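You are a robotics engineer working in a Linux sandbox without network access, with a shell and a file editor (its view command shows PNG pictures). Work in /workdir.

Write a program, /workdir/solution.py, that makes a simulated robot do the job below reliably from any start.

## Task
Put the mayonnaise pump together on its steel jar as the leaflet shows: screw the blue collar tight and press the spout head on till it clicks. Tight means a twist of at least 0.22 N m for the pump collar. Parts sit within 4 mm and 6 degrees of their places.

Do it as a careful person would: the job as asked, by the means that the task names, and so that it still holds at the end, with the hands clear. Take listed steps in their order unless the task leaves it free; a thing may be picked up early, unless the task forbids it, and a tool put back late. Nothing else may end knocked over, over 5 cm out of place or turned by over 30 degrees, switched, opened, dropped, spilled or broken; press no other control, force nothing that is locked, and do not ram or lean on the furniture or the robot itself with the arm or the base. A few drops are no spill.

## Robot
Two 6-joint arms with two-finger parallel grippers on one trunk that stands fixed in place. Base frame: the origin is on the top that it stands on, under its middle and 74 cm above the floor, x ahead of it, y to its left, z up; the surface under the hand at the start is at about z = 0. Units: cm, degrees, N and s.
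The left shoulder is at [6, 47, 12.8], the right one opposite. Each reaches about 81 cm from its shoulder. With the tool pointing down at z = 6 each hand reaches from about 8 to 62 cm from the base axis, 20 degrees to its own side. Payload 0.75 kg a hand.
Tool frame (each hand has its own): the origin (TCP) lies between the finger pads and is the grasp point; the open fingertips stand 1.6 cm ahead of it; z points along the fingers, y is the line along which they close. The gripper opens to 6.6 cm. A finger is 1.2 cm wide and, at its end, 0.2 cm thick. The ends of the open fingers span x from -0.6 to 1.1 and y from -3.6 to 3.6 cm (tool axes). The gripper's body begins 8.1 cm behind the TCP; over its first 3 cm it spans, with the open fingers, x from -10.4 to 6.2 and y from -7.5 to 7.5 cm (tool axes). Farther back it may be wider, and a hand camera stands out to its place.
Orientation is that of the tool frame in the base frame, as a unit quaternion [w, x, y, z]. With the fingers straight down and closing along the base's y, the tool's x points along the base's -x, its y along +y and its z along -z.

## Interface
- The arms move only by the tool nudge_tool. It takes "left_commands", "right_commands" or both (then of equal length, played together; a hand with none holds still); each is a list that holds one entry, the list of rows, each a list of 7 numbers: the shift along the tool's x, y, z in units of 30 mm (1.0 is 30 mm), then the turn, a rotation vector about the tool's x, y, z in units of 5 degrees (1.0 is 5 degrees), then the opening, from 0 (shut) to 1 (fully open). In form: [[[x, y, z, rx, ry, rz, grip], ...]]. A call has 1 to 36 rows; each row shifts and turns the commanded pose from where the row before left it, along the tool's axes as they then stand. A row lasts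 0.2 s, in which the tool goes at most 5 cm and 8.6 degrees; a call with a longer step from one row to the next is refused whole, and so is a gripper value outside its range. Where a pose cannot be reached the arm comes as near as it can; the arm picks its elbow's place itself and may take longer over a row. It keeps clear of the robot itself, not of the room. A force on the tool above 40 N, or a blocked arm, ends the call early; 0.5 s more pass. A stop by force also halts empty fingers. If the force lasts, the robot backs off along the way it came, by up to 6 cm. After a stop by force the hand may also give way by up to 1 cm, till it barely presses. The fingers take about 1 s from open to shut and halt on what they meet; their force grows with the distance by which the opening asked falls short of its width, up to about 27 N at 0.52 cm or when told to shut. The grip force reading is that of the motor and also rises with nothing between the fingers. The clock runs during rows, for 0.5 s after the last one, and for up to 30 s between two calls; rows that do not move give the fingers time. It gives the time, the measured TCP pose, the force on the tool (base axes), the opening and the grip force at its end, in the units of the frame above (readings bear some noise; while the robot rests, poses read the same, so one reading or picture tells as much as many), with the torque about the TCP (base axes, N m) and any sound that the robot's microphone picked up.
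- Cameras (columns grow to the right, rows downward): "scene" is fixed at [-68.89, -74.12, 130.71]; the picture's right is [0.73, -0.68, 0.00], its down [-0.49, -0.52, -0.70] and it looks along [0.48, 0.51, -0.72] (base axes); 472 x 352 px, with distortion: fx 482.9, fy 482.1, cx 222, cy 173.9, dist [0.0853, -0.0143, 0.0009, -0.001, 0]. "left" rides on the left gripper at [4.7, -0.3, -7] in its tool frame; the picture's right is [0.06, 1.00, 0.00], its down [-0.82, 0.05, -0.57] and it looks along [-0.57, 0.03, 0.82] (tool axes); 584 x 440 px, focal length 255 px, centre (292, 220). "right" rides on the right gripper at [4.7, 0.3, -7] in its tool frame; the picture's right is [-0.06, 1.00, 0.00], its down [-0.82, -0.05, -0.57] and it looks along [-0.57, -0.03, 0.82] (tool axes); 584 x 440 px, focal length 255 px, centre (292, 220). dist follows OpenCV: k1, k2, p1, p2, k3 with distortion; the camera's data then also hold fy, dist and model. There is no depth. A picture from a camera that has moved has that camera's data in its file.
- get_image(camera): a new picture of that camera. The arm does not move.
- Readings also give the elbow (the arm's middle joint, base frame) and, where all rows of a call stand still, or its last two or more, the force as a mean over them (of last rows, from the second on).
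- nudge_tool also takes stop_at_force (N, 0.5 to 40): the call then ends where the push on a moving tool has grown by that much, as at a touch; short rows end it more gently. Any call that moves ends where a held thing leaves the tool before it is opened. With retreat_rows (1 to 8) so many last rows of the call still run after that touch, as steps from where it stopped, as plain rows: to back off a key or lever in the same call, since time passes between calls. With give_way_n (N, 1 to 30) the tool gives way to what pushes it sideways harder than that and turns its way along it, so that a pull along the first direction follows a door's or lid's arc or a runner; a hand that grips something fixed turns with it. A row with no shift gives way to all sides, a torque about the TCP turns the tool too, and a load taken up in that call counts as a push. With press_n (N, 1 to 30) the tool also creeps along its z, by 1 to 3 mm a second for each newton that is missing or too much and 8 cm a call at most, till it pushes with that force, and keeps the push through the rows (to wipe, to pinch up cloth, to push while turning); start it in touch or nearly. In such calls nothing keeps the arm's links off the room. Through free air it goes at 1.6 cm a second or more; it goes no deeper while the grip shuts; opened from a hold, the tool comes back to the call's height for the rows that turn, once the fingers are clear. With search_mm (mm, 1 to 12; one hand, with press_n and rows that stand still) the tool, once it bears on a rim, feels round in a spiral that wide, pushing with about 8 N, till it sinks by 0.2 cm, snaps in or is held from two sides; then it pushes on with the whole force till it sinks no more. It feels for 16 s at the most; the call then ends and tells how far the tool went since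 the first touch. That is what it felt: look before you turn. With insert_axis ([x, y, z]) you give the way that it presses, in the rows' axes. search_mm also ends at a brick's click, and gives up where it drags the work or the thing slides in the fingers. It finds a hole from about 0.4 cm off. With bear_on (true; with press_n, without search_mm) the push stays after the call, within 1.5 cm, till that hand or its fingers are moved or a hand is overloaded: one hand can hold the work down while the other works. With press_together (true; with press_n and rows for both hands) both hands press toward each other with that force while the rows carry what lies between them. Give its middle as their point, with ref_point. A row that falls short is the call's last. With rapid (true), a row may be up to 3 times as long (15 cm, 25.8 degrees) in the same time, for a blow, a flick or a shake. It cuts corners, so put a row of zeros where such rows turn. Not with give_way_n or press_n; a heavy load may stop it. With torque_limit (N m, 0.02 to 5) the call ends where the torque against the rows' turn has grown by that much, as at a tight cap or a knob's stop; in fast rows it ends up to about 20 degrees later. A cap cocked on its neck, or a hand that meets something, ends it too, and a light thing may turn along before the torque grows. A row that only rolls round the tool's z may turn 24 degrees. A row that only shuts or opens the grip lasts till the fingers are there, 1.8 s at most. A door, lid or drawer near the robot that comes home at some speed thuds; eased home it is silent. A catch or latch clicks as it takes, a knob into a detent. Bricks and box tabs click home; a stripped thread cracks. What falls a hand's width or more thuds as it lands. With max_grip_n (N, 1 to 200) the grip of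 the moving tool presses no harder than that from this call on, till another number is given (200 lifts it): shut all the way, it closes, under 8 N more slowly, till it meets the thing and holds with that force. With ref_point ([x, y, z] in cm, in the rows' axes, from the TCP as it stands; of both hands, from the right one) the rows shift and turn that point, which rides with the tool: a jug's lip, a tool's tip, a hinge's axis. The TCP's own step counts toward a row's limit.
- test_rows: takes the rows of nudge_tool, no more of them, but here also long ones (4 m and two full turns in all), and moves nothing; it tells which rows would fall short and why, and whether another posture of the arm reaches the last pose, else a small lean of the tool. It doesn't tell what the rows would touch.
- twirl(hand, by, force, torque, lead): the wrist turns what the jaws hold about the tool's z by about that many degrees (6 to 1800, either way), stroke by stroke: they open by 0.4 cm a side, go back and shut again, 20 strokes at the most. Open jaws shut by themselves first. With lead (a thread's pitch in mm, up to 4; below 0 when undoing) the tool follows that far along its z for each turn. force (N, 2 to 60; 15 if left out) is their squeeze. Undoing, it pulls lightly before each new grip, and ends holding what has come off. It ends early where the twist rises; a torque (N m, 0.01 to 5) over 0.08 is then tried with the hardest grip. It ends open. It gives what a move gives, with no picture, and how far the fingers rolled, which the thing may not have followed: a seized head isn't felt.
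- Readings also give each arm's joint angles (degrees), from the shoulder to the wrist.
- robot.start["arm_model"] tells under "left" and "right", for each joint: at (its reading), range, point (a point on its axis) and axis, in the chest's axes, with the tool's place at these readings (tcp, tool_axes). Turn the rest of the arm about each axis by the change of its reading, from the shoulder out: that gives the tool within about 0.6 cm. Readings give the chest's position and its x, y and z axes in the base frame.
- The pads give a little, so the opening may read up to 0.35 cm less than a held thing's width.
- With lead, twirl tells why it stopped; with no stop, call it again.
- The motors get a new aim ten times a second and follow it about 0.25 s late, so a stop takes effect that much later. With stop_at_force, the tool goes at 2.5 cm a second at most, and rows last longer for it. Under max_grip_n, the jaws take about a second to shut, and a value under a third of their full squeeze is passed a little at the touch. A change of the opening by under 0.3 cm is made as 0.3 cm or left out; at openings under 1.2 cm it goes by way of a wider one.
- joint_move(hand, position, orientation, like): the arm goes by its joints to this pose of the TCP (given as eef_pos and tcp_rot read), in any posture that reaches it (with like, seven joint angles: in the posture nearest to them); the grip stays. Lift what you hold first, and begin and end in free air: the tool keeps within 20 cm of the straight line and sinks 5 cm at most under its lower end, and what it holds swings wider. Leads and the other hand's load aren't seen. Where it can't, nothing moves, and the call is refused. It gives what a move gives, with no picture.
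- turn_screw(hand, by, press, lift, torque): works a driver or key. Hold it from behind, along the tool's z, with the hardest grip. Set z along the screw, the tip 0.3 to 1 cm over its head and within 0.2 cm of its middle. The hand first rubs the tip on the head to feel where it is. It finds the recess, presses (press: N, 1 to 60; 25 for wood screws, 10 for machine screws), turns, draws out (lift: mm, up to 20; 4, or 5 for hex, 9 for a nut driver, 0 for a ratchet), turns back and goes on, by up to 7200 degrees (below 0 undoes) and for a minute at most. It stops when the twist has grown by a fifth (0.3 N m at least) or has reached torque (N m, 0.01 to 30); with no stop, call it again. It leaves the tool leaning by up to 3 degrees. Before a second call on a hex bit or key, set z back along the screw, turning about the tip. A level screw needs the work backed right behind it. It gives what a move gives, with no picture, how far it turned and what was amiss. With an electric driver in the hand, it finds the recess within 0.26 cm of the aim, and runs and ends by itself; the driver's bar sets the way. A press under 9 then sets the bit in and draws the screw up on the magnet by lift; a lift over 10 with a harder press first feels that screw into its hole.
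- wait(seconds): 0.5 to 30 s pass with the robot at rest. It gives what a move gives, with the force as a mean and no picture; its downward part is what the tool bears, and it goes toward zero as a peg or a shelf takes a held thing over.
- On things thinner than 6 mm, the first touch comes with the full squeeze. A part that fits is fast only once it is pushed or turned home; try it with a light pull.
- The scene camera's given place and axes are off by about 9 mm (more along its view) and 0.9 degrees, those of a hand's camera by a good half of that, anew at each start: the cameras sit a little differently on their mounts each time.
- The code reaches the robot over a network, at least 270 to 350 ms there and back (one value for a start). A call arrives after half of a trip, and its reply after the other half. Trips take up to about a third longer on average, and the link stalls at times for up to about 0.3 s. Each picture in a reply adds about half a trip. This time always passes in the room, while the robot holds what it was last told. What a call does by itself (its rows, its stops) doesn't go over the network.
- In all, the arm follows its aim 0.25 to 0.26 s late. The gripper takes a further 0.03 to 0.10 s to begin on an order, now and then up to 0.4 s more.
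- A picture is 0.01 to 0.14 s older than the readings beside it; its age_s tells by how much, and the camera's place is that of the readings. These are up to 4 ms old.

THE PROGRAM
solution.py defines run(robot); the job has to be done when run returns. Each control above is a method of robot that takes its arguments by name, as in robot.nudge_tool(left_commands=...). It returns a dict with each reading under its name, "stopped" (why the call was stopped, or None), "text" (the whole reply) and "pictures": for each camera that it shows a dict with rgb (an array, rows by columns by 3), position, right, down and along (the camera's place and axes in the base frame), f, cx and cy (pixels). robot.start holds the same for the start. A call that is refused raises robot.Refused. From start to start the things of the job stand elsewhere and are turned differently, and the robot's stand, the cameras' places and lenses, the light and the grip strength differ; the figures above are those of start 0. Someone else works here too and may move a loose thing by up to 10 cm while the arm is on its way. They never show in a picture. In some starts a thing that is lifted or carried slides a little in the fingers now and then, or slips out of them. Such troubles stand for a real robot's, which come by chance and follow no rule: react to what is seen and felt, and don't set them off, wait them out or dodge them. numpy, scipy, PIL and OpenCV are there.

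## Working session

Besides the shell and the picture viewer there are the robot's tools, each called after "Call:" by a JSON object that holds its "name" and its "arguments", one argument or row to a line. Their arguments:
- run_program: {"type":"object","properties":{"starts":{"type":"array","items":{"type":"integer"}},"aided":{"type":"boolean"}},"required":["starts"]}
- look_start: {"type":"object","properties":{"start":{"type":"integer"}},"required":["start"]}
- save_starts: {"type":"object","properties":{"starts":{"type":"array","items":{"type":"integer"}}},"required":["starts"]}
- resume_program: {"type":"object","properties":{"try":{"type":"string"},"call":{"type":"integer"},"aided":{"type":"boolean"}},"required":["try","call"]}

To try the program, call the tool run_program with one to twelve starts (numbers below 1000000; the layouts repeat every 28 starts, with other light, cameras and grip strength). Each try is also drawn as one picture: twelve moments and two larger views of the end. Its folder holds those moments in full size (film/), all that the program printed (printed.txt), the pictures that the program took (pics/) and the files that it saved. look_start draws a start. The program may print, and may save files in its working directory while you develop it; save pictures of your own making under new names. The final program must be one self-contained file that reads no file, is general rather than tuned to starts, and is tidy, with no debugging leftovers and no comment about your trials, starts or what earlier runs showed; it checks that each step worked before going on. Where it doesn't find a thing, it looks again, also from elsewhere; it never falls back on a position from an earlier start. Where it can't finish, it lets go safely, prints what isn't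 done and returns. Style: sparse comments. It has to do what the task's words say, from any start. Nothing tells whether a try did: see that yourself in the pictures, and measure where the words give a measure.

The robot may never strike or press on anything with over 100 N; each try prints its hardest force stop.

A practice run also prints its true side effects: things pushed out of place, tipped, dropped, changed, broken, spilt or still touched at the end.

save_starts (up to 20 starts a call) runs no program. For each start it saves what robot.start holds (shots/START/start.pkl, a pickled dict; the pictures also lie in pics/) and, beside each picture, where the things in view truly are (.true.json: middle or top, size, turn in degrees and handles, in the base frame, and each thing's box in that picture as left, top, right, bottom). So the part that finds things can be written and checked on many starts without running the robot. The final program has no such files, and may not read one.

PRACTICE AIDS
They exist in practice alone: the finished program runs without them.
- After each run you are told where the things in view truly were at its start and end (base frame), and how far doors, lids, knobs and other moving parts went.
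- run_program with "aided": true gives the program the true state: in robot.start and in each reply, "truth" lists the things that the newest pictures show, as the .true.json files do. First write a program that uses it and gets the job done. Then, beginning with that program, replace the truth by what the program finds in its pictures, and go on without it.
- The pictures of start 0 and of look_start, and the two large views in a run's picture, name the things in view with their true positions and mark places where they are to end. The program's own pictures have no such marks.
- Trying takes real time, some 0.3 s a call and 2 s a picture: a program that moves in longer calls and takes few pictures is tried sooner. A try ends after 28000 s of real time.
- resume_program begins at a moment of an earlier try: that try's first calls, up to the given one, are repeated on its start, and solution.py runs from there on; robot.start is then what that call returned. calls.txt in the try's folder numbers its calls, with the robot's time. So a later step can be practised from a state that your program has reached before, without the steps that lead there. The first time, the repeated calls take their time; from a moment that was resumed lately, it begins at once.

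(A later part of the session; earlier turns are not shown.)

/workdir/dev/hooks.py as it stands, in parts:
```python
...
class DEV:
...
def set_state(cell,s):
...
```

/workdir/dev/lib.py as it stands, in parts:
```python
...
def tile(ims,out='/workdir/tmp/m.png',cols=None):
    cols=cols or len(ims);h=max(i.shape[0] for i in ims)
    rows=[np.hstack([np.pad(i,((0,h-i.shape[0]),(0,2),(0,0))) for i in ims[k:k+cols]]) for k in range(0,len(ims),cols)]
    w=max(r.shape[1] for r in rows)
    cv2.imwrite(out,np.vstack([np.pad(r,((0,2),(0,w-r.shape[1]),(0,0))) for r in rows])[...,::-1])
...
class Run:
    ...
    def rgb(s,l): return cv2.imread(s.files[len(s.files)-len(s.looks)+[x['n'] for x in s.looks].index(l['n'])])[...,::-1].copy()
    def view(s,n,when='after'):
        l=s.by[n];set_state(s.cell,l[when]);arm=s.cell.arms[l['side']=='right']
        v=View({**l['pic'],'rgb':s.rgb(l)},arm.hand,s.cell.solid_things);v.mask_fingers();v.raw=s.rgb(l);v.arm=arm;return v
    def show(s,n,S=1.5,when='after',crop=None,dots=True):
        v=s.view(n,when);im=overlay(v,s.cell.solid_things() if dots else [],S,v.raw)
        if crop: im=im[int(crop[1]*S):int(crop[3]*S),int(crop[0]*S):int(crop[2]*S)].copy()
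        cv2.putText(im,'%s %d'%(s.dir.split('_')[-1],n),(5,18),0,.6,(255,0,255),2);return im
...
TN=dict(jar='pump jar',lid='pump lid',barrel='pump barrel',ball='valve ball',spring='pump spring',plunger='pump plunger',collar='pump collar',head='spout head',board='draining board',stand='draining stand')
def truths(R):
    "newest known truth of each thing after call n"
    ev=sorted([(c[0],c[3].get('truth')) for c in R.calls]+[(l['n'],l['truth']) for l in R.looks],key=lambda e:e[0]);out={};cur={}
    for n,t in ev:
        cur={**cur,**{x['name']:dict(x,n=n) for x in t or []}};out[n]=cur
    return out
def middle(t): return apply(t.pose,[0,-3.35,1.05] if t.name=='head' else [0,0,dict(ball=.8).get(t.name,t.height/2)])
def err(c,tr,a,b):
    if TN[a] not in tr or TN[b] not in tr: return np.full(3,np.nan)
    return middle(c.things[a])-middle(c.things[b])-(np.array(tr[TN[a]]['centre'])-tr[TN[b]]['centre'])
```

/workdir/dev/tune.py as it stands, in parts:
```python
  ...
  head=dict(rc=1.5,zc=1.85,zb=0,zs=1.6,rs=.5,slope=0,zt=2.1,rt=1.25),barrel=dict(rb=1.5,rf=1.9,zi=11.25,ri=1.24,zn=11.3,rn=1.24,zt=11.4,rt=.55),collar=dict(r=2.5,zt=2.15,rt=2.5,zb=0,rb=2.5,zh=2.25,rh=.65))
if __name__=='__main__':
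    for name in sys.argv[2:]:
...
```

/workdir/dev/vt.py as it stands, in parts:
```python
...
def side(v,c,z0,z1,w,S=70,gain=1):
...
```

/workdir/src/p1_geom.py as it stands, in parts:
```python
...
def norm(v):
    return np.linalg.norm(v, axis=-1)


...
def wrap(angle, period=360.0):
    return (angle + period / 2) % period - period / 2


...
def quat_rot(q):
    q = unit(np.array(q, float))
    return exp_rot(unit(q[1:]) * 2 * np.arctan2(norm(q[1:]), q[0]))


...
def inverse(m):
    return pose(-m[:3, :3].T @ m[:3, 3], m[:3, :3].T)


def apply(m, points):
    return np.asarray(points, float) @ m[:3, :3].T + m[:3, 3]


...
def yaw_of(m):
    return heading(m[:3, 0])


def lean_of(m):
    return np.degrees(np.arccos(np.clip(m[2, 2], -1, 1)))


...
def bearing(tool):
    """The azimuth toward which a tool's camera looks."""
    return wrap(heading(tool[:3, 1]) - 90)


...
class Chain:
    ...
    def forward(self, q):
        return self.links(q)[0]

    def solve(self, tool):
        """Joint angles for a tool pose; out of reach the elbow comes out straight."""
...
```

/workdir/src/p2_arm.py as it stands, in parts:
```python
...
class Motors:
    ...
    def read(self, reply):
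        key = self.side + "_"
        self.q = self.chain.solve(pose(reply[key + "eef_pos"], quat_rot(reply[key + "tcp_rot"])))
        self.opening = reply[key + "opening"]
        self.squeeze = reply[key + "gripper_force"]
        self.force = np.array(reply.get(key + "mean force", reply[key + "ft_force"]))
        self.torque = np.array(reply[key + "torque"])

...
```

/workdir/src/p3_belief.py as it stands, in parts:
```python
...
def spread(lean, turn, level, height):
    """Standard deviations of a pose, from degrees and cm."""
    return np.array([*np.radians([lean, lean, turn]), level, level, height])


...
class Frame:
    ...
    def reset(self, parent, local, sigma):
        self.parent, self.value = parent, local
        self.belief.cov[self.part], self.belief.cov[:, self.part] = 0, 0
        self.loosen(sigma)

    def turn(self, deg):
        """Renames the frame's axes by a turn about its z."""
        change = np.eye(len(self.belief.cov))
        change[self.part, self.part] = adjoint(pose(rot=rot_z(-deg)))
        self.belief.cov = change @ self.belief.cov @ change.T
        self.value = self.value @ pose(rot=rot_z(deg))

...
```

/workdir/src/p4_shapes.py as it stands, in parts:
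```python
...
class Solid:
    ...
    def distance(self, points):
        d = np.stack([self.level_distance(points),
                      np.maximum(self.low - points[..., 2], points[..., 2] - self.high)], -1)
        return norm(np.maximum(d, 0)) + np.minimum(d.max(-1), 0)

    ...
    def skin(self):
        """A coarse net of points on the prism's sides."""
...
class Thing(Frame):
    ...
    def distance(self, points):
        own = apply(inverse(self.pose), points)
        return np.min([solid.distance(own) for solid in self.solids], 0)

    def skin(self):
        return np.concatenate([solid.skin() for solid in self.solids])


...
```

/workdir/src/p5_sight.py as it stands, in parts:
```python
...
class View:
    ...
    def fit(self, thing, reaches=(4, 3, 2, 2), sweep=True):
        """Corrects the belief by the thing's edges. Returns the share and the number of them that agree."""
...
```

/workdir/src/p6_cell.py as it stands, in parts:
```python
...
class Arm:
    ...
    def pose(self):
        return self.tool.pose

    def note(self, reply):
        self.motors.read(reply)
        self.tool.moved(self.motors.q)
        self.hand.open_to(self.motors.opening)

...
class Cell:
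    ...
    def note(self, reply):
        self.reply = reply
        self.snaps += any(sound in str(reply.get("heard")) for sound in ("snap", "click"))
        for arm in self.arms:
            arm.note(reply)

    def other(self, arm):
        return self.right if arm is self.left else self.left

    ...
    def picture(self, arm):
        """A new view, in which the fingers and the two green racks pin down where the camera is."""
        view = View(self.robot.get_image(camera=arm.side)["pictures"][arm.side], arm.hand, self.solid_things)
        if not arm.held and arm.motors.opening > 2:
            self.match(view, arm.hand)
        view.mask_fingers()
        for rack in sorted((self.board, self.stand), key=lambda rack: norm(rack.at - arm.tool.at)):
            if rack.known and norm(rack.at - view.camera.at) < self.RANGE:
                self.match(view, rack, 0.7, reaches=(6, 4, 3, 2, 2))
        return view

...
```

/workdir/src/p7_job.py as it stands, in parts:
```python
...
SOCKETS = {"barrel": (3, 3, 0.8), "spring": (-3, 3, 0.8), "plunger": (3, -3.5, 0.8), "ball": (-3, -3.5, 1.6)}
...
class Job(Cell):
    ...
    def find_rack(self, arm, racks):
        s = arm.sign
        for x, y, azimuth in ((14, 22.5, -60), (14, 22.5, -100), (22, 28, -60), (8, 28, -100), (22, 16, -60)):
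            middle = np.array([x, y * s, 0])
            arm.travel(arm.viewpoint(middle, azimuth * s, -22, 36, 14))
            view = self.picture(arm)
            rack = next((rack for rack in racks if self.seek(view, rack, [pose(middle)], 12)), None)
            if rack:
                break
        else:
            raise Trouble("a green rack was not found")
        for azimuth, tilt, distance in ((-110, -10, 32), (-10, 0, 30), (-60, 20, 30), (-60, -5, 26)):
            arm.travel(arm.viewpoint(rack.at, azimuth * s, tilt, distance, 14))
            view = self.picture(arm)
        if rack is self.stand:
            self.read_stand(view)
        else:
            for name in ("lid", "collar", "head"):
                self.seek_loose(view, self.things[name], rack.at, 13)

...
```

Call:
{"name": "run_program", "arguments": {
  "starts": [3,12,16,21,33,35],
  "aided": true
}}

```text
start 3: the program ran to its end; ended at 825 s after 391 calls; force stops 0; side effects: none; picture: runs/019_start3/film.png
truly, at the start (base frame, cm): pump jar middle [19.0, 6.8, 5.2], turned -83.0 degrees; pump lid middle [19.3, 29.8, 2.5], turned -87.0 degrees; pump barrel middle [18.5, -23.2, 6.5], turned -89.0 degrees; valve ball middle [11.9, -17.3, 2.4], turned -89.0 degrees; pump spring middle [18.4, -17.2, 3.3], turned -89.0 degrees; pump plunger middle [12.0, -23.3, 3.8], turned -89.0 degrees; pump collar middle [9.3, 29.4, 1.9], turned -87.0 degrees; spout head middle [16.4, 19.2, 1.9], turned -87.0 degrees; mayonnaise pump leaflet middle [46.4, -8.6, 13.3], turned -88.0 degrees; draining board middle [16.5, 26.2, 0.4], turned -87.0 degrees; draining stand middle [15.4, -20.3, 2.7], turned -89.0 degrees
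truly, at the end (base frame, cm): pump jar middle [19.0, 6.8, 5.2], turned -83.0 degrees; pump lid middle [19.0, 6.8, 11.2], turned -84.0 degrees; pump plunger middle [19.0, 6.8, 15.3], turned -97.0 degrees; pump collar middle [19.0, 6.8, 13.0], turned -101.0 degrees; spout head middle [15.6, 6.4, 18.0], turned -84.0 degrees; draining board middle [16.5, 26.2, 0.4], turned -87.0 degrees; draining stand middle [15.4, -20.2, 2.7], turned -89.0 degrees; mayonnaise pump leaflet middle [46.4, -8.6, 13.3], turned -88.0 degrees
the lid slipped out of the fingers
[50] find lid
[54] found lid [19.   30.18  0.81] yaw 92.3 lean 0.0
[382] SOUND snap
[390] == end t=824

start 12: the program ran to its end; ended at 605 s after 300 calls; force stops 0; side effects: mayo collar is still touched; picture: runs/019_start12/film.png
truly, at the start (base frame, cm): pump jar middle [14.0, -7.5, 5.2], turned -67.0 degrees; pump lid middle [12.5, 22.2, 2.5], turned -89.0 degrees; pump barrel middle [14.5, -28.1, 6.5], turned -87.0 degrees; pump spring middle [14.2, -22.2, 3.3], turned -87.0 degrees; pump plunger middle [8.0, -28.5, 3.8], turned -87.0 degrees; pump collar middle [2.5, 22.1, 1.9], turned -89.0 degrees; spout head middle [9.2, 11.6, 1.9], turned -89.0 degrees; green t-shirt middle [34.2, -72.8, 4.4], its own corners (two of the hem, then the upper outer ends) [[24.7, -73.7, 0.5], [35.2, -70.8, 0.2], [26.1, -85.7, 1.2], [27.2, -66.8, 0.1]], the middle of its top edge [45.3, -76.0, 0.5], 12% lying open; draining stand middle [11.3, -25.3, 2.7], turned -87.0 degrees
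truly, at the end (base frame, cm): pump jar middle [14.0, -7.5, 5.2], turned -67.0 degrees; pump lid middle [14.2, -7.6, 11.2], turned -67.0 degrees; pump barrel middle [14.1, -7.7, 8.1], turned -67.0 degrees; pump plunger middle [17.1, -6.9, 13.2], turned -37.0 degrees; pump collar middle [14.3, -7.4, 19.8], turned -67.0 degrees; spout head middle [9.2, 11.7, 1.9], turned -89.0 degrees; draining stand middle [11.4, -25.2, 2.7], turned -87.0 degrees; mayonnaise pump leaflet middle [38.1, 5.5, 13.3], turned -84.0 degrees; draining board middle [9.5, 18.7, 0.4], turned -89.0 degrees
[244] lowered collar False [0.99 0.08 6.12] lean 1.2 F [-2.3 10.9  4.1]
[259] lowered collar False [ 0.75 -0.14  4.89] lean 1.2 F [1.1 1.9 6.6]
[283] lowered collar False [ 1.11 -0.4   4.55] lean 1.7 F [1.8 1.2 9.3]
[298] lowered collar False [ 0.7  -0.08  4.86] lean 0.8 F [0.3 5.5 1.8]
[299] TROUBLE the collar does not go into its place
[299] == end t=604

start 16: the program ran to its end; ended at 179 s after 54 calls; force stops 0; side effects: none; picture: runs/019_start16/film.png
truly, at the start (base frame, cm): pump jar middle [18.6, 3.8, 5.2], turned -54.0 degrees; pump lid middle [20.0, 29.1, 2.5], turned -84.0 degrees; pump barrel middle [20.0, -23.0, 6.5], turned -90.0 degrees; valve ball middle [13.5, -17.0, 2.4], turned -90.0 degrees; pump spring middle [20.0, -17.0, 3.3], turned -90.0 degrees; pump plunger middle [13.5, -23.0, 3.8], turned -90.0 degrees; pump collar middle [10.0, 28.0, 1.9], turned -84.0 degrees; spout head middle [17.7, 18.3, 1.9], turned -84.0 degrees; mayonnaise pump leaflet middle [43.1, 2.7, 13.3], turned -94.0 degrees; draining stand middle [17.0, -20.0, 2.7], turned -90.0 degrees; draining board middle [17.3, 25.3, 0.4], turned -84.0 degrees
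truly, at the end (base frame, cm): pump jar middle [18.6, 3.8, 5.2], turned -54.0 degrees; pump lid middle [20.0, 29.1, 2.5], turned -84.0 degrees; pump barrel middle [20.0, -23.0, 6.5], turned -90.0 degrees; valve ball middle [13.5, -17.0, 2.4], turned -90.0 degrees; pump spring middle [20.0, -17.0, 3.3], turned -90.0 degrees; pump plunger middle [13.5, -23.0, 3.8], turned -90.0 degrees; pump collar middle [10.0, 28.0, 1.9], turned -84.0 degrees; spout head middle [17.7, 18.3, 1.9], turned -84.0 degrees; draining stand middle [17.0, -20.0, 2.7], turned -90.0 degrees; draining board middle [17.3, 25.3, 0.4], turned -84.0 degrees; mayonnaise pump leaflet middle [43.1, 2.7, 13.3], turned -94.0 degrees
[45] find lid
[53] TROUBLE the lid was not found
[53] == end t=173

start 21: the program ran to its end; ended at 947 s after 475 calls; force stops 16, the hardest at 61 N; side effects: none; picture: runs/019_start21/film.png
truly, at the start (base frame, cm): pump jar middle [13.9, -8.0, 5.2], turned -115.0 degrees; pump lid middle [14.0, 24.5, 2.5], turned -87.0 degrees; pump barrel middle [14.1, -28.0, 6.5], turned -90.0 degrees; pump spring middle [14.1, -22.0, 3.3], turned -90.0 degrees; pump plunger middle [7.6, -28.1, 3.8], turned -90.0 degrees; pump collar middle [4.0, 24.0, 1.9], turned -87.0 degrees; spout head middle [11.2, 13.9, 1.9], turned -87.0 degrees; green t-shirt middle [34.2, -72.8, 4.4], its own corners (two of the hem, then the upper outer ends) [[24.7, -73.7, 0.5], [35.2, -70.8, 0.2], [26.1, -85.7, 1.2], [27.2, -66.8, 0.1]], the middle of its top edge [45.3, -76.0, 0.5], 12% lying open
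truly, at the end (base frame, cm): pump jar middle [13.9, -8.0, 5.2], turned -115.0 degrees; pump lid middle [14.0, -8.0, 11.2], turned -115.0 degrees; pump plunger middle [14.0, -8.0, 15.3], turned -89.0 degrees; pump collar middle [14.0, -8.0, 13.0], turned -99.0 degrees; spout head middle [10.6, -8.2, 18.0], turned -86.0 degrees; draining stand middle [11.1, -25.0, 2.7], turned -90.0 degrees; draining board middle [11.3, 20.8, 0.4], turned -87.0 degrees; mayonnaise pump leaflet middle [39.6, -4.2, 13.3], turned -100.0 degrees
truly, parts that move: brown delivery carton front bottom flap turns from 90 (shut) to 0 (open) degrees: 0 at the start, 0 to 0 on the way, 0 at the end
the lid slipped out of the fingers
[54] find lid
[58] found lid [13.72 24.8   0.81] yaw 8.2 lean 0.0
[158] SOUND thud
the collar is not where it was
[238] find collar
[242] found collar [ 5.56 18.22  0.79] yaw -0.0 lean 0.0
the collar was not gripped well
[440] lowered head False [ 0.34 -0.2  10.02] lean 3.1 F [-1.1  3.  15.1]
[466] SOUND snap
[474] == end t=946

start 33: the program ran to its end; ended at 716 s after 339 calls; force stops 0; side effects: none; picture: runs/019_start33/film.png
truly, at the start (base frame, cm): pump jar middle [13.6, -3.4, 5.2], turned -78.0 degrees; pump lid middle [14.9, 25.0, 2.5], turned -96.0 degrees; pump barrel middle [15.0, -28.0, 6.5], turned -90.0 degrees; valve ball middle [8.5, -22.0, 2.4], turned -90.0 degrees; pump spring middle [15.0, -22.0, 3.3], turned -90.0 degrees; pump plunger middle [8.5, -28.0, 3.8], turned -90.0 degrees; pump collar middle [5.0, 26.0, 1.9], turned -96.0 degrees; spout head middle [10.5, 14.9, 1.9], turned -96.0 degrees; draining stand middle [12.0, -25.0, 2.7], turned -90.0 degrees; green t-shirt middle [34.2, -72.8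, 4.4], its own corners (two of the hem, then the upper outer ends) [[24.7, -73.7, 0.5], [35.2, -70.8, 0.2], [26.1, -85.7, 1.2], [27.2, -66.8, 0.1]], the middle of its top edge [45.3, -76.0, 0.5], 12% lying open
truly, at the end (base frame, cm): pump jar middle [13.6, -3.4, 5.2], turned -78.0 degrees; pump lid middle [13.7, -3.3, 11.2], turned -78.0 degrees; pump plunger middle [13.7, -3.3, 15.3], turned -93.0 degrees; pump collar middle [13.7, -3.3, 13.0], turned -98.0 degrees; spout head middle [10.4, -3.9, 18.2], turned -78.0 degrees; draining stand middle [12.0, -25.0, 2.7], turned -90.0 degrees; draining board middle [11.6, 21.8, 0.4], turned -96.0 degrees; mayonnaise pump leaflet middle [40.6, -2.0, 13.3], turned -104.0 degrees
[330] SOUND snap
[338] == end t=716

start 35: the program ran to its end; ended at 758 s after 368 calls; force stops 0; side effects: none; picture: runs/019_start35/film.png
truly, at the start (base frame, cm): pump jar middle [13.9, -1.1, 5.2], turned -120.0 degrees; pump lid middle [13.7, 24.1, 2.5], turned -95.0 degrees; pump barrel middle [15.0, -28.0, 6.5], turned -90.0 degrees; valve ball middle [8.5, -22.0, 2.4], turned -90.0 degrees; pump spring middle [15.0, -22.0, 3.3], turned -90.0 degrees; pump plunger middle [8.5, -28.0, 3.8], turned -90.0 degrees; pump collar middle [3.8, 25.0, 1.9], turned -95.0 degrees; spout head middle [9.4, 14.0, 1.9], turned -95.0 degrees; mayonnaise pump leaflet middle [36.1, 4.1, 13.3], turned -89.0 degrees; draining stand middle [12.0, -25.0, 2.7], turned -90.0 degrees; draining board middle [10.4, 20.9, 0.4], turned -95.0 degrees
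truly, at the end (base frame, cm): pump jar middle [13.9, -1.1, 5.2], turned -120.0 degrees; pump lid middle [13.9, -1.1, 11.2], turned -120.0 degrees; pump plunger middle [13.9, -1.1, 15.3], turned -91.0 degrees; pump collar middle [13.9, -1.1, 13.0], turned -83.0 degrees; spout head middle [11.0, 0.6, 18.2], turned -121.0 degrees; draining stand middle [11.9, -25.0, 2.7], turned -90.0 degrees; draining board middle [10.4, 20.9, 0.4], turned -95.0 degrees; mayonnaise pump leaflet middle [36.1, 4.1, 13.3], turned -89.0 degrees
[359] SOUND snap
[367] == end t=758
```

```bash
cd /workdir/runs; grep -E "STOPPED|SOUND|==|grasp|lowered|stroke" 019_start21/log.txt | cut -c1-150 | sed 's/stopped in row//; s/; the commanded.*//' | head -60; echo; sed -n '/== lid 0/,$p' 019_start16/log.txt | cut -c1-250 | head -8; sed -n 1,7p 019_start16/log.txt | cut -c1-330
```

```text
[40] == lid 0 t=134
[40] grasp left az -66 tilt 15 lid [13.77 25.04  0.8 ] yaw 4.0 lean 0.0
[53] STOPPED  11 (left hand): the held thing left the tool
[54] == lid 1 t=157
[58] grasp left az -72 tilt 15 lid [13.72 24.8   0.81] yaw 8.2 lean 0.0
[90] lowered lid True [ 0.21 -0.03  9.58] lean 0.3 F [1.1 2.2 0.4]
[96] == barrel 0 t=233
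[96] grasp right az 61 tilt 20 barrel [ 14.53 -27.98   0.81] yaw -89.0 lean 0.0
[124] lowered barrel True [ 0.1  -0.22 -6.35] lean 0.2 F [-0.1 -1.5  0.1]
[130] == ball 0 t=296
[130] grasp right az 71 tilt 20 ball [  7.92 -22.11   1.62] yaw -89.1 lean 0.0
[156] lowered ball True [ 0.03  0.1  11.4 ] lean 0.2 F [0.9 3.3 2.9]
[158] SOUND thud
[162] == spring 0 t=350
[162] grasp right az 71 tilt 20 spring [ 14.42 -22.01   0.82] yaw -89.2 lean 0.0
[188] lowered spring True [-0.18  0.18  8.99] lean 0.3 F [-0.8  3.8  2.4]
[194] == plunger 0 t=405
[194] grasp right az 81 tilt 20 plunger [  8.01 -28.11   0.81] yaw -89.2 lean 0.0
[229] lowered plunger True [-0.14  0.12 10.  ] lean 0.6 F [-0.5 -1.4  5.3]
[235] == collar 0 t=473
[235] grasp left az -100 tilt 10 collar [ 3.74 24.3   0.79] yaw -0.0 lean 0.0
[238] == collar 1 t=483
[242] grasp left az -90 tilt 10 collar [ 5.56 18.22  0.79] yaw -0.0 lean 0.0
[245] STOPPED  8 (left hand): the force on the tool passed its limit at 40 N (the readings are from after the stop)
[247] STOPPED  2 (left hand): the force on the tool passed its limit at 51 N (the readings are from after the stop)
[248] STOPPED  4 (left hand): the force on the tool passed its limit at 44 N (the readings are from after the stop)
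[249] STOPPED  4 (left hand): the force on the tool passed its limit at 40 N (the readings are from after the stop)
[251] STOPPED  3 (left hand): the force on the tool passed its limit at 49 N (the readings are from after the stop)
[253] STOPPED  3 (left hand): the force on the tool passed its limit at 45 N (the readings are from after the stop)
[255] STOPPED  3 (left hand): the force on the tool passed its limit at 45 N (the readings are from after the stop)
[258] STOPPED  2 (left hand): the force on the tool passed its limit at 61 N (the readings are from after the stop)
[259] STOPPED  4 (left hand): the force on the tool passed its limit at 40 N (the readings are from after the stop)
[260] STOPPED  4 (left hand): the force on the tool passed its limit at 40 N (the readings are from after the stop)
[262] STOPPED  2 (left hand): the force on the tool passed its limit at 48 N (the readings are from after the stop)
[264] STOPPED  3 (left hand): the force on the tool passed its limit at 46 N (the readings are from after the stop)
[266] STOPPED  3 (left hand): the force on the tool passed its limit at 47 N (the readings are from after the stop)
[269] == collar 2 t=534
[269] grasp left az -80 tilt 10 collar [ 7.07 16.39  0.75] yaw -0.0 lean 0.9
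[312] lowered collar True [-0.12  0.06  3.27] lean 0.0 F [ 2.3 -9.1  8. ]
[318] == screw t=611
[341] stroke False q5 160 tq 0.13 [ 0.02 -0.02  3.21] lean 0.2 lid [14.04 -7.94  9.42] yaw -24.0 lean 0.3
[355] stroke False q5 159 tq 0.09 [ 0.01 -0.04  2.94] lean 0.4 lid [14.05 -7.99  9.42] yaw -24.6 lean 0.3
[369] stroke False q5 160 tq 0.10 [ 0.02 -0.05  2.68] lean 0.6 lid [14.09 -7.98  9.42] yaw -24.7 lean 0.3
[387] STOPPED  11 (right hand): the torque grew by the amount asked
[397] stroke True q5 -18 tq 0.56 [ 0.01 -0.05  2.39] lean 0.7 lid [14.08 -7.96  9.42] yaw -24.7 lean 0.3
[401] == head 0 t=806
[401] grasp left az -27 tilt 15 head [14.52 14.23  0.8 ] yaw -86.8 lean 0.0
[432] STOPPED  3 (left hand): the force on the tool passed its limit at 40 N (the readings are from after the stop)
[437] STOPPED  3 (left hand): the force on the tool passed its limit at 40 N (the readings are from after the stop)
[440] lowered head False [ 0.34 -0.2  10.02] lean 3.1 F [-1.1  3.  15.1]
[455] STOPPED  3 (left hand): the force on the tool passed its limit at 40 N (the readings are from after the stop)
[466] SOUND snap
[466] lowered head True [ 0.24 -0.2   7.98] lean 2.6 F [-0.2 -3.1 14.8]
[474] == end t=946

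[45] == lid 0 t=149
[45] find lid
[47] look left left hand 0.88/88 board 0.00/0 stand 0.82/41 lid 0.20/27 lid 0.36/45 lid 0.20/27 lid 0.34/43 lid 0.33/42 lid 0.33/42 lid 0.25/26 lid 0.33/37
[49] look left left hand 0.92/92 board 0.00/0 stand 0.94/47 lid 0.22/29 lid 0.38/48 lid 0.35/44 lid 0.22/29 lid 0.34/43 lid 0.35/44 lid 0.29/33 lid 0.22/27
[51] look left left hand 0.85/85 board 0.00/0 stand 0.96/48 lid 0.34/43 lid 0.32/40 lid 0.25/31 lid 0.31/39 lid 0.30/38 lid 0.31/39 lid 0.33/33 lid 0.32/36
[53] look left left hand 0.88/88 board 0.00/0 stand 0.94/47 lid 0.27/30 lid 0.34/43 lid 0.41/52 lid 0.29/32 lid 0.33/42 lid 0.26/32 lid 0.31/34 lid 0.34/43
[53] TROUBLE the lid was not found
[53] == end t=173
[4] look left left hand 0.93/93 board 0.73/117 board 0.72/116 board 0.47/76 board 0.34/32
[6] look left left hand 0.93/93 board 0.73/102
[8] look left left hand 0.96/96 board 0.72/82
[10] look left left hand 0.93/93 board 0.72/107
[12] look left left hand 0.92/92 board 0.71/91 lid 0.29/33 lid 0.31/35 lid 0.55/51 lid 0.32/35 lid 0.55/62 lid 0.55/62 lid 0.46/43 lid 0.55/62 collar 0.49/22 collar 0.30/13 collar 0.26/11 collar 0.09/6 collar 0.51/37 collar 0.23/17 collar 0.11/8 collar 0.12/7 head 0.66/67 head 0.41/41 head 0.48/41 head 0.47/47 head 0.58/72 head 
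[15] look right right hand 0.96/96 stand 0.87/80 stand 0.88/84 stand 0.56/52 stand 0.57/55
[17] look right right hand 0.94/94 stand 0.97/72
```

```bash
cd /workdir/dev; python3 - <<'E'
from lib import *
R=Run('019_start21');T=truths(R)
for c in R.calls:
    if 242<c[0]<250 or 428<c[0]<441:
        r=c[3];m=pose(r['left_eef_pos'],quat_rot(r['left_tcp_rot']));print(c[0],'L',r['left_eef_pos'],'az %.0f t %.0f'%(bearing(m),180-lean_of(m)),'aim',c[4][0][:3,3],'F',r['left_ft_force'],r['left_torque'],'R',r['right_eef_pos'],'S' if r['stopped'] else '')
print([c[3]['text'][-400:] for c in R.calls if c[0]==245][0].split('\n')[-3:])
tile([R.show(n,.8,dots=False) for n in [l['n'] for l in R.looks if 242<l['n']<258 or 425<l['n']<440][:6]],cols=3)
E
```

```text
243 L [1.77, 17.63, 6.13] az -90 t 12 aim [-1.2  16.02  5.97] F [0.2, 1.0, 0.2] [0.14, -0.01, 0.04] R [14.11, -8.8, 22.02] 
245 L [4.19, 16.1, 5.07] az -90 t 15 aim [ 2.2  15.98  2.84] F [0.1, -1.0, 1.6] [0.02, -0.15, 0.05] R [14.13, -8.74, 22.1] S
246 L [4.27, 16.04, 5.01] az -89 t 16 aim [ 5.24 17.77  2.77] F [-7.4, 1.1, 34.9] [0.44, -1.18, 0.16] R [14.13, -8.74, 22.09] 
247 L [4.28, 16.0, 5.06] az -89 t 16 aim [ 6.09 19.6   0.78] F [-1.0, -1.9, 2.4] [0.15, -0.2, 0.0] R [14.13, -8.75, 22.08] S
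248 L [4.34, 16.0, 5.09] az -89 t 16 aim [ 5.23 17.77  2.77] F [1.4, -2.6, 3.1] [0.19, -0.09, 0.02] R [14.13, -8.75, 22.08] S
249 L [4.44, 15.94, 5.05] az -89 t 16 aim [ 5.23 17.83  2.76] F [-0.5, -3.5, 2.8] [0.22, -0.19, 0.06] R [14.13, -8.76, 22.07] S
429 L [13.88, -8.18, 21.61] az -56 t 17 aim [13.05 -7.79 18.72] F [2.7, -10.1, 22.6] [0.22, -0.1, -0.04] R [1.27, -18.57, 29.82] 
430 L [13.81, -8.09, 21.57] az -56 t 17 aim [12.7  -7.69 17.54] F [0.6, 14.1, 15.3] [-0.17, -0.3, 0.05] R [1.27, -18.59, 29.82] 
431 L [13.84, -8.25, 21.51] az -56 t 17 aim [12.36 -7.74 16.36] F [3.5, -6.3, 34.5] [0.4, -0.31, 0.05] R [1.27, -18.59, 29.83] 
432 L [13.85, -8.22, 21.56] az -56 t 17 aim [11.99 -7.5  15.35] F [-1.7, 7.0, -2.7] [-0.11, 0.03, -0.01] R [1.25, -18.55, 29.85] S
433 L [13.81, -8.26, 21.54] az -56 t 17 aim [13.47 -8.17 20.21] F [1.5, -11.0, 13.2] [0.15, -0.11, 0.07] R [1.25, -18.56, 29.84] 
434 L [13.86, -8.22, 21.51] az -56 t 17 aim [13.14 -8.07 19.1 ] F [0.5, 9.0, 9.3] [-0.16, -0.03, 0.17] R [1.26, -18.56, 29.84] 
435 L [13.83, -8.26, 21.5] az -56 t 17 aim [12.73 -8.04 18.08] F [0.6, 10.5, 13.4] [-0.07, -0.27, -0.06] R [1.26, -18.56, 29.83] 
436 L [13.82, -8.28, 21.5] az -56 t 17 aim [12.45 -7.92 17.08] F [0.5, 7.6, 21.0] [0.05, -0.32, 0.05] R [1.26, -18.57, 29.82] 
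437 L [13.79, -8.16, 21.57] az -56 t 17 aim [12.17 -7.72 16.03] F [-2.7, 14.4, -6.2] [-0.12, -0.05, 0.08] R [1.26, -18.56, 29.82] S
438 L [13.75, -8.31, 21.51] az -56 t 18 aim [13.49 -8.24 19.59] F [-0.1, 12.1, 5.9] [-0.03, 0.06, -0.03] R [1.26, -18.56, 29.81] 
439 L [13.7, -8.42, 21.53] az -56 t 18 aim [13.5  -8.25 19.2 ] F [0.2, 7.2, 11.6] [0.04, 0.0, -0.06] R [1.26, -18.56, 29.8] 
440 L [13.72, -8.45, 21.54] az -56 t 19 aim [13.5  -8.25 18.8 ] F [-1.1, 3.0, 15.1] [0.27, -0.03, -0.01] R [1.27, -18.57, 29.8] 
['chest axes: [[1.0, 0.0, 0.0], [0.0, 1.0, 0.0], [0.0, 0.0, 1.0]]', 'stops so far: 1, the hardest at 40 N', 'stopped in row 8 (left hand): the force on the tool passed its limit at 40 N (the readings are from after the stop); the commanded pose is now the measured one']
```

View /workdir/tmp/m.png

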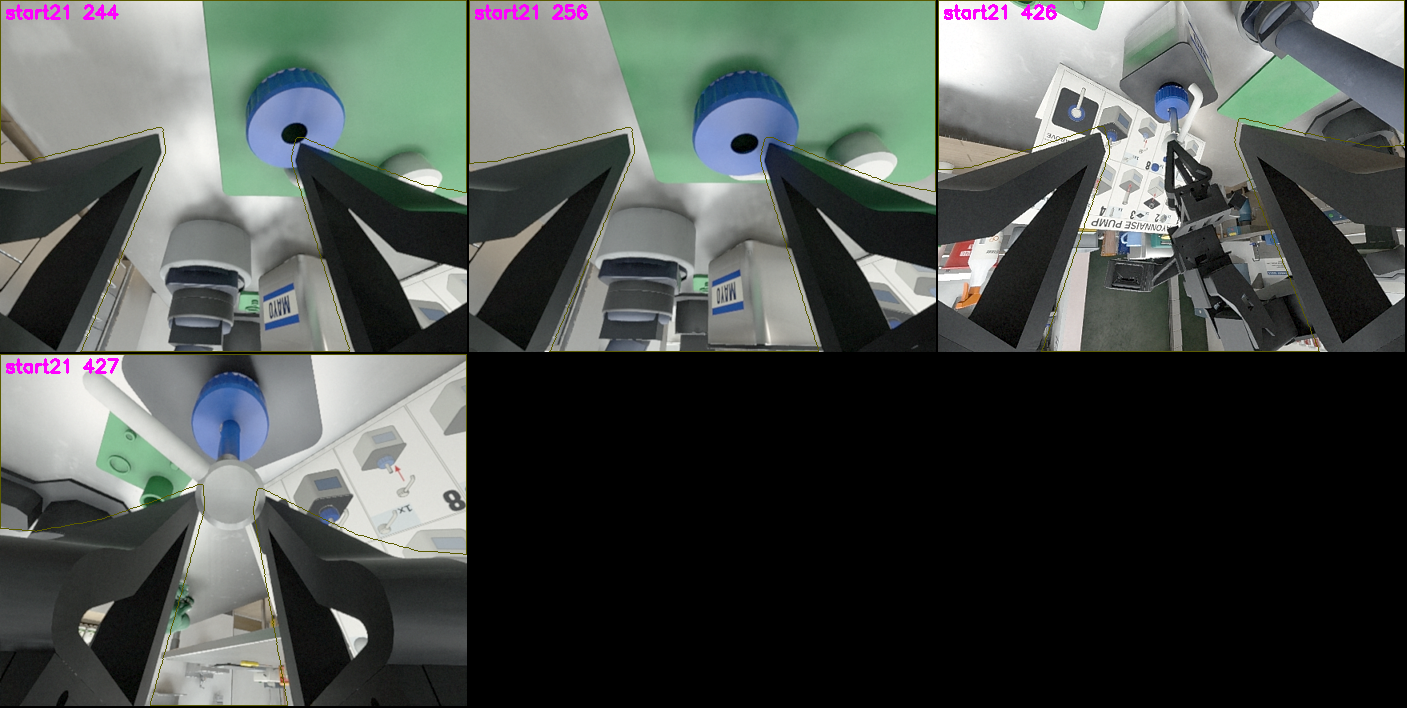

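```bash
cd /workdir/dev; cat > slides.py <<'E'
from lib import *
for r in sys.argv[1:]:
  for d in sorted(glob.glob(f'/workdir/runs/{r}*' if 'start' not in r else f'/workdir/runs/{r}')):
    R=Run(d.split('/')[-1]);T=truths(R);c=R.cell;last=None;print(d.split('/')[-1])
    for l in R.looks:
        if 'after' not in l: continue
        set_state(c,l['after']);arm=next((a for a in c.arms if a.held),None)
        if not arm: last=None;continue
        t=T[l['n']].get(TN[arm.held.name])
        if not t or t['n']!=l['n']: continue
        p=apply(inverse(arm.pose),t['centre']);b=apply(inverse(arm.pose),middle(arm.held))
        if last is not None and (norm(p-last[0])>.3 or abs(t['tilt']-last[1])>3): print('  ',l['n'],arm.held.name,'moved',p-last[0],'tilt',last[1],t['tilt'],'belief err',b-p,'open',arm.motors.opening,[f[1] for f in l['fits'] if f[0]==arm.held.name],l['side']==arm.side)
        last=p,t['tilt']
E
python3 slides.py 018 019; python3 - <<'E'
from lib import *
B=[]
for r in ('019_start3','019_start33','019_start35'):
    R=Run(r);B+=[b for l in R.looks for b in l['before']['bias']]
B=np.array(B);print(np.percentile(B,[0,1,10,50,90,99,100],axis=0))
R=Run('019_start21');print([(l['n'],l['before']['bias'][0].round(1).tolist()) for l in R.looks if 235<l['n']<245])
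for r,a,b in (('019_start21',48,55),('019_start3',45,51)):
    R=Run(r)
    for c in R.calls:
        if a<c[0]<b: t={x['name']:x for x in c[3]['truth']}['pump lid'];print(c[0],c[3]['left_eef_pos'],c[3]['left_opening'],t['centre'],t['tilt'],(c[3]['stopped'] or '')[:70])
E
sed -n '/== head 0/,/lowered/p' ../runs/019_start21/log.txt | grep look | cut -c1-160 | sed 's/left left hand/L h/;s/right right hand/R h/'
```

```text
018_start0
   100 barrel moved [-0.18 -0.24 -0.74] tilt 0 1 belief err [0.22 0.53 0.57] open 3.7 [0.86, 0.91] False
   101 barrel moved [ 0.3  -0.06  0.11] tilt 1 1 belief err [-0.01  0.61  0.44] open 3.7 [0.96] True
   104 barrel moved [ 0.31 -0.07  0.11] tilt 1 1 belief err [-0.12  0.62  0.54] open 3.7 [0.96] True
   136 ball moved [ 0.13 -0.09 -0.26] tilt 1 1 belief err [-0.04  0.43  0.11] open 1.43 [0.42, 0.47] False
   205 plunger moved [ 0.37 -0.1   0.01] tilt 1 0 belief err [-0.13  0.53 -0.19] open 1.06 [0.94] False
   368 head moved [ 0.27  0.51 -0.3 ] tilt 1 2 belief err [ 0.31 -0.58 -0.51] open 2.7 [0.68, 0.77] False
018_start10
   351 head moved [-0.05  0.2  -0.43] tilt 0 6 belief err [-0.   -0.35 -0.04] open 2.72 [0.83, 0.84] False
   356 head moved [0.23 0.13 0.73] tilt 6 7 belief err [-0.24 -0.47 -0.76] open 2.72 [] False
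018_start3
   59 lid moved [-0.1   0.16  0.15] tilt 1 15 belief err [ 0.3   0.   -0.45] open 3.93 [] False
   69 lid moved [ 0.26 -0.32  0.03] tilt 14 1 belief err [ 0.15  0.27 -0.29] open 3.93 [0.94] False
019_start12
   54 lid moved [ 0.01 -0.37  0.01] tilt 0 0 belief err [ 0.21  0.01 -0.1 ] open 3.86 [0.95] False
   226 collar moved [ 0.03 -0.4  -0.05] tilt 1 2 belief err [ 0.17 -0.    0.04] open 4.79 [1.0] False
   248 collar moved [-0.07 -0.1  -0.06] tilt 1 8 belief err [ 0.29 -0.18  0.02] open 4.76 [1.0] False
   252 collar moved [-0.11 -0.08 -0.04] tilt 8 2 belief err [ 0.22 -0.18  0.04] open 4.73 [0.97] False
019_start16
019_start21
   110 barrel moved [-0.26 -0.25 -0.23] tilt 0 0 belief err [-0.14 -0.14  0.31] open 3.68 [0.82, 0.81] False
   178 spring moved [-0.11 -0.37 -0.1 ] tilt 1 0 belief err [-0.23 -0.01  0.13] open 1.95 [0.75, 0.7] False
   210 plunger moved [ 0.11 -0.34 -0.25] tilt 0 0 belief err [-0.17 -0.04  0.09] open 1.06 [0.83, 0.83] False
   291 collar moved [ 0.03 -0.35  0.01] tilt 0 3 belief err [ 0.33  0.16 -0.03] open 4.86 [0.95] False
   422 head moved [-0.18 -0.3   2.22] tilt 0 44 belief err [ 0.98  1.24 -2.54] open 2.86 [0.23, 0.45] False
   444 head moved [-0.5  -0.26 -0.76] tilt 46 37 belief err [ 1.25  1.45 -1.75] open 2.82 [0.34, 0.36] False
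019_start3
019_start33
019_start35
   98 barrel moved [-0.01  0.04 -0.31] tilt 1 1 belief err [0.01 0.53 0.27] open 3.65 [0.84, 0.84] False
   345 head moved [0.41 0.19 0.03] tilt 0 1 belief err [ 0.2  -0.56  0.05] open 2.81 [0.89] False
[[ -1.55  -1.75 -11.35  -1.98  -0.79  -2.98]
 [ -1.04  -1.26  -2.97  -1.75  -0.77  -1.95]
 [ -0.46  -0.94  -2.31  -1.1   -0.34  -0.97]
 [ -0.09  -0.01  -0.5    0.09   0.14  -0.05]
 [  0.57   0.68   0.2    1.15   1.36   0.82]
 [  0.98   1.66   0.53   1.87   1.83   1.59]
 [  3.42   5.72   0.79   2.72   5.65   2.66]]
[(237, [-12.2, 0.5, 0.3, 3.9, -3.7, -22.6]), (240, [-11.6, 1.6, -0.6, -0.2, -3.2, -19.8]), (242, [-13.8, 4.3, -2.0, 5.8, -4.5, -23.6]), (244, [-8.1, 2.7, -2.1, 7.1, -3.0, -20.6])]
49 [13.5, 24.41, 4.2] 6.59 [14.0, 24.5, 2.5] 0 
51 [13.47, 24.39, 4.2] 3.87 [14.0, 24.5, 2.5] 0 
53 [13.25, 24.04, 8.71] 0.0 [13.9, 24.2, 2.5] 0 stopped in row 11 (left hand): the held thing left the tool; the comma
54 [13.25, 24.06, 8.7] 6.58 [13.9, 24.2, 2.5] 0 
46 [19.2, 29.83, 4.07] 6.59 [19.3, 29.8, 2.5] 0 
47 [19.21, 29.8, 4.05] 3.93 [19.3, 29.8, 2.5] 0 
49 [19.11, 29.9, 8.57] 0.0 [19.3, 29.9, 2.5] 0 stopped in row 9 (left hand): the held thing left the tool; the comman
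50 [19.12, 29.81, 8.58] 6.59 [19.3, 29.9, 2.5] 0 
[403] look L h 0.95/95 board 0.94/48 stand 0.00/0 head 0.66/75 head 0.69/80
[414] look L h 0.91/91 board 0.76/32 stand 0.00/0 head 0.79/81 head 0.81/83
[417] look left board 0.82/28 stand 0.00/0 head 0.77/59 head 0.77/59
[419] look left board 1.00/21 stand 0.00/0 head 0.68/52 head 0.66/60
[422] look R h 0.96/96 stand 0.00/0 lid 0.97/31 plunger 0.95/41 collar 1.00/69 head 0.23/19 head 0.45/29
[423] look left stand 0.97/35 board 0.00/0 lid 0.96/23 plunger 0.84/36 collar 0.95/63 head 0.11/10 head 0.35/29
[426] look R h 0.98/98 stand 1.00/24 lid 0.77/27 lid 0.77/27 plunger 0.63/27 collar 1.00/70 head 0.28/15 head 0.22/8
[427] look left stand 0.97/34 board 0.00/0 lid 0.96/23 plunger 0.68/21 collar 0.94/64 head 0.08/7 head 0.37/32
```

```bash
cd /workdir/dev; python3 - <<'E'
from lib import *
R=Run('019_start12');T=truths(R);last=None
for n in sorted(T):
    t=T[n].get('pump plunger')
    if t and t['n']==n and n>180:
        k=(t['centre'],t['tilt'])
        if last is None or norm(np.subtract(k[0],last[0]))>.25 or abs(k[1]-last[1])>2: print(n,k,end='; ');last=k
print()
print(''.join(l[:110]+'\n' for l in open(R.dir+'/log.txt').read().split('\n') if 'look' not in l and l[1:4].isdigit() and 170<int(l[1:4])<245))
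def segd(P,a,b):
    a,b=np.array(a,float),np.array(b,float);t=((P-a)@(b-a)/((b-a)@(b-a))).clip(0,1);return norm(P-a-t[:,None]*(b-a)).min()
for r in ('019_start3','019_start12','019_start21','019_start33','019_start35'):
    R=Run(r);c=R.cell;out=[];prev=[0,0]
    for n,k,kw,rep,aims in R.calls:
        c.note(rep)
        for i,a in enumerate(c.arms):
            d=a.chain.solve(aims[i])-a.motors.q
            if abs(d).max()>5 and abs(d).max()>prev[i]+3 and not rep['stopped'] and abs(a.motors.force[2])<12:
                m=a.chain.forward(a.motors.q);P=apply(m,a.hand.skin());o=c.other(a)
                out.append('%d%s %s az%.0f pole %.1f other %.1f'%(n,a.side[0],m[:3,3].round(0),bearing(m),segd(P,(0,0,7),(-16.3,0,41)),o.hand.distance(P).min()))
            prev[i]=abs(d).max()
    print(r,'\n  '.join(out[:9]))
E
```

```text
181 ([8.0, -28.3, 3.8], 0); 185 ([7.9, -28.3, 8.4], 0); 188 ([13.7, -7.3, 18.9], 1); 192 ([14.1, -7.8, 17.4], 0); 195 ([14.0, -7.6, 17.0], 0); 196 ([14.0, -7.7, 16.3], 0); 197 ([14.1, -7.5, 15.8], 0); 198 ([14.0, -7.5, 15.3], 1); 229 ([15.2, -7.2, 15.4], 23); 232 ([16.0, -6.7, 15.5], 29); 233 ([16.3, -6.5, 15.5], 30); 235 ([16.2, -6.5, 15.6], 34); 236 ([16.1, -6.6, 15.8], 40); 238 ([16.1, -6.6, 15.6], 44); 240 ([16.3, -6.4, 15.5], 49); 241 ([15.7, -6.7, 14.9], 45); 242 ([15.8, -6.6, 14.8], 51); 243 ([15.9, -6.5, 14.8], 55); 244 ([16.0, -6.4, 14.7], 63); 245 ([16.0, -6.4, 14.7], 66); 258 ([16.0, -6.5, 14.4], 97); 259 ([16.3, -6.6, 14.1], 126); 260 ([16.4, -6.5, 14.3], 98); 281 ([16.4, -6.5, 14.1], 112); 282 ([17.0, -6.6, 13.5], 131); 284 ([17.1, -6.8, 13.3], 139); 
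[175] == plunger 0 t=371
[175] grasp right az 83 tilt 20 plunger [  7.84 -28.48   0.8 ] yaw -86.8 lean 0.0
[195] lined [-0.04  0.03 11.75] lean 0.2 in hand [ 0.2  -0.01  0.79] [-0.35 -0.01 -0.94]
[199] lowered plunger True [-0.23  0.05 10.  ] lean 0.7 F [ 0.2 -0.7  3.4]
[205] == collar 0 t=426
[205] grasp left az -100 tilt 10 collar [ 2.12 22.36  0.79] yaw -0.0 lean 0.0
[241] lined [ 0.55 -0.14  7.32] lean 0.4 in hand [0.3  0.   0.73] [-0.17 -0.01 -0.99]
[244] lowered collar False [0.99 0.08 6.12] lean 1.2 F [-2.3 10.9  4.1]

019_start3 27l [15.  4. 30.] az-77 pole 19.4 other 11.6
019_start12 27l [16.  3. 29.] az-76 pole 19.7 other 9.9
  85l [ 2.  3. 28.] az-42 pole 5.2 other 5.4
  149l [12.  7. 25.] az-82 pole 16.0 other 21.3
  187l [12.  7. 25.] az-83 pole 16.0 other 26.7
  206l [ 5. 21.  8.] az-101 pole 13.4 other 17.9
  208l [ 2. 23.  3.] az-98 pole 14.1 other 21.3
019_start21 112l [ 2.  3. 27.] az-45 pole 5.0 other 5.4
  143l [12.  7. 25.] az-83 pole 15.4 other 21.8
  176l [12.  6. 24.] az-84 pole 15.1 other 20.8
  208l [12.  6. 24.] az-84 pole 15.1 other 25.8
  236l [ 7. 24.  8.] az-102 pole 16.2 other 20.3
  241l [ 1. 25. 16.] az-65 pole 19.8 other 20.8
019_start33 27r [15. -4. 29.] az80 pole 19.2 other 10.1
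019_start35 
```

```bash
cd /workdir/dev; cat > replay.py <<'E'
from lib import *
def replay(R,on_lined=None,stop=None,on_op=None):
    class Rob(FakeRobot):
        def get_image(s,camera): return {'pictures':{camera:{**s.l['pic'],'rgb':R.cache(s.l)}}}
    if not hasattr(R,'_c'): R._c={};R.cache=lambda l:R._c.setdefault(l['n'],None) if R._c.get(l['n']) is not None else R._c.__setitem__(l['n'],R.rgb(l)) or R._c[l['n']]
    rob=Rob(R.start);c=Job(rob);fr=c.belief.frames;calls=list(R.calls);view=None;DEV.looks=[]
    lined=[int(l[1:l.index(']')]) for l in open(R.dir+'/log.txt') if ' lined ' in l]
    def dec(x):
        if isinstance(x,tuple) and x and isinstance(x[0],str): return {'F':lambda:fr[x[1]],'V':lambda:view,'A':lambda:c.arms[x[1]=='right'],'C':lambda:(lambda:True)}[x[0]]()
        return x
    def refind(t,l):
        v=l['after']['values'][fr.index(t)];t.reset(None,v,spread(.05,5 if t.symmetry else 0,2,.03));view.fit(t,(7,5,4,3,2,2),sweep=False)
    for n,name,me,a,k,fl in R.ops:
        while calls and calls[0][0]<=n:
            cl=calls.pop(0);c.note(cl[3])
            if cl[0] in lined and on_lined: on_lined(c,cl[0])
        if stop and n>stop: break
        a=[dec(x) for x in a];k={u:dec(v) for u,v in k.items()};c.done=list(fl['done'])
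        for arm,h in zip(c.arms,fl['held']): arm.held=c.things.get(h)
        for t,kn in zip(fr,fl['known']):
            if kn is False: t.known=False
        if name=='picture': rob.l=R.by[n];view=c.picture(*a)
        elif name=='seek_loose':
            if fl['known'][fr.index(a[1])]: refind(a[1],rob.l)
        elif name=='reset' and dec(me) in (c.board,c.stand):
            if rob.l['after']['known'][me[1]]: refind(dec(me),rob.l)
        elif name=='read_stand':
            if abs(wrap(yaw_of(c.stand.pose)+90))>90: c.stand.turn(180)
            for nm,at in SOCKETS.items(): c.things[nm].reset(c.stand,pose(at),spread(.3,0,.06,.02))
        else: r=getattr(dec(me) if me else c,name)(*a,**k)
        if on_op: on_op(c,n,name,view)
    return c
def errors(R):
    T=truths(R);out=[]
    def on(c,n):
        h=[a.held.name for a in c.arms if a.held][0];b='jar' if h=='lid' else 'lid'
        if T[n][TN[h]]['n']==n and T[n][TN[h]]['tilt']<10: out.append((h,err(c,T[n],h,b)))
    replay(R,on);return out
def table(runs):
    E={}
    for R in runs:
        for h,e in errors(R): E.setdefault(h,[]).append(e)
    return E
def show(E,full=False):
    for h,e in E.items():
        e=np.array(e);print('  %-8s n %d mean %s sd %s max %.2f'%(h,len(e),e.mean(0),e.std(0),norm(e[:,:2]).max()),norm(e[:,:2]) if full else '')
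if __name__=='__main__':
    t=time.time();show(table([Run(r) for r in sys.argv[1:]]),True);print(time.time()-t)
E
python3 replay.py 019_start3 019_start12 019_start21 019_start33 019_start35
```

```text
  lid      n 5 mean [-0.22  0.04  0.17] sd [0.31 0.09 0.08] max 0.86 [0.09 0.08 0.17 0.86 0.1 ]
  barrel   n 5 mean [-0.22 -0.11  0.07] sd [0.43 0.27 0.22] max 1.23 [0.17 0.13 1.23 0.07 0.15]
  ball     n 5 mean [-0.01 -0.   -0.04] sd [0.09 0.3  0.19] max 0.54 [0.04 0.02 0.42 0.54 0.19]
  spring   n 5 mean [-0.05  0.    0.01] sd [0.08 0.09 0.06] max 0.18 [0.1  0.08 0.18 0.16 0.09]
  plunger  n 5 mean [-0.09 -0.16  0.1 ] sd [0.08 0.15 0.06] max 0.40 [0.24 0.24 0.4  0.11 0.13]
  collar   n 8 mean [ 0.03 -0.08 -0.03] sd [0.1  0.08 0.08] max 0.19 [0.19 0.1  0.16 0.15 0.17 0.11 0.11 0.19]
  head     n 4 mean [0.01 0.42 0.25] sd [0.15 0.46 0.26] max 1.23 [0.08 1.23 0.26 0.23]
58.58422660827637
```

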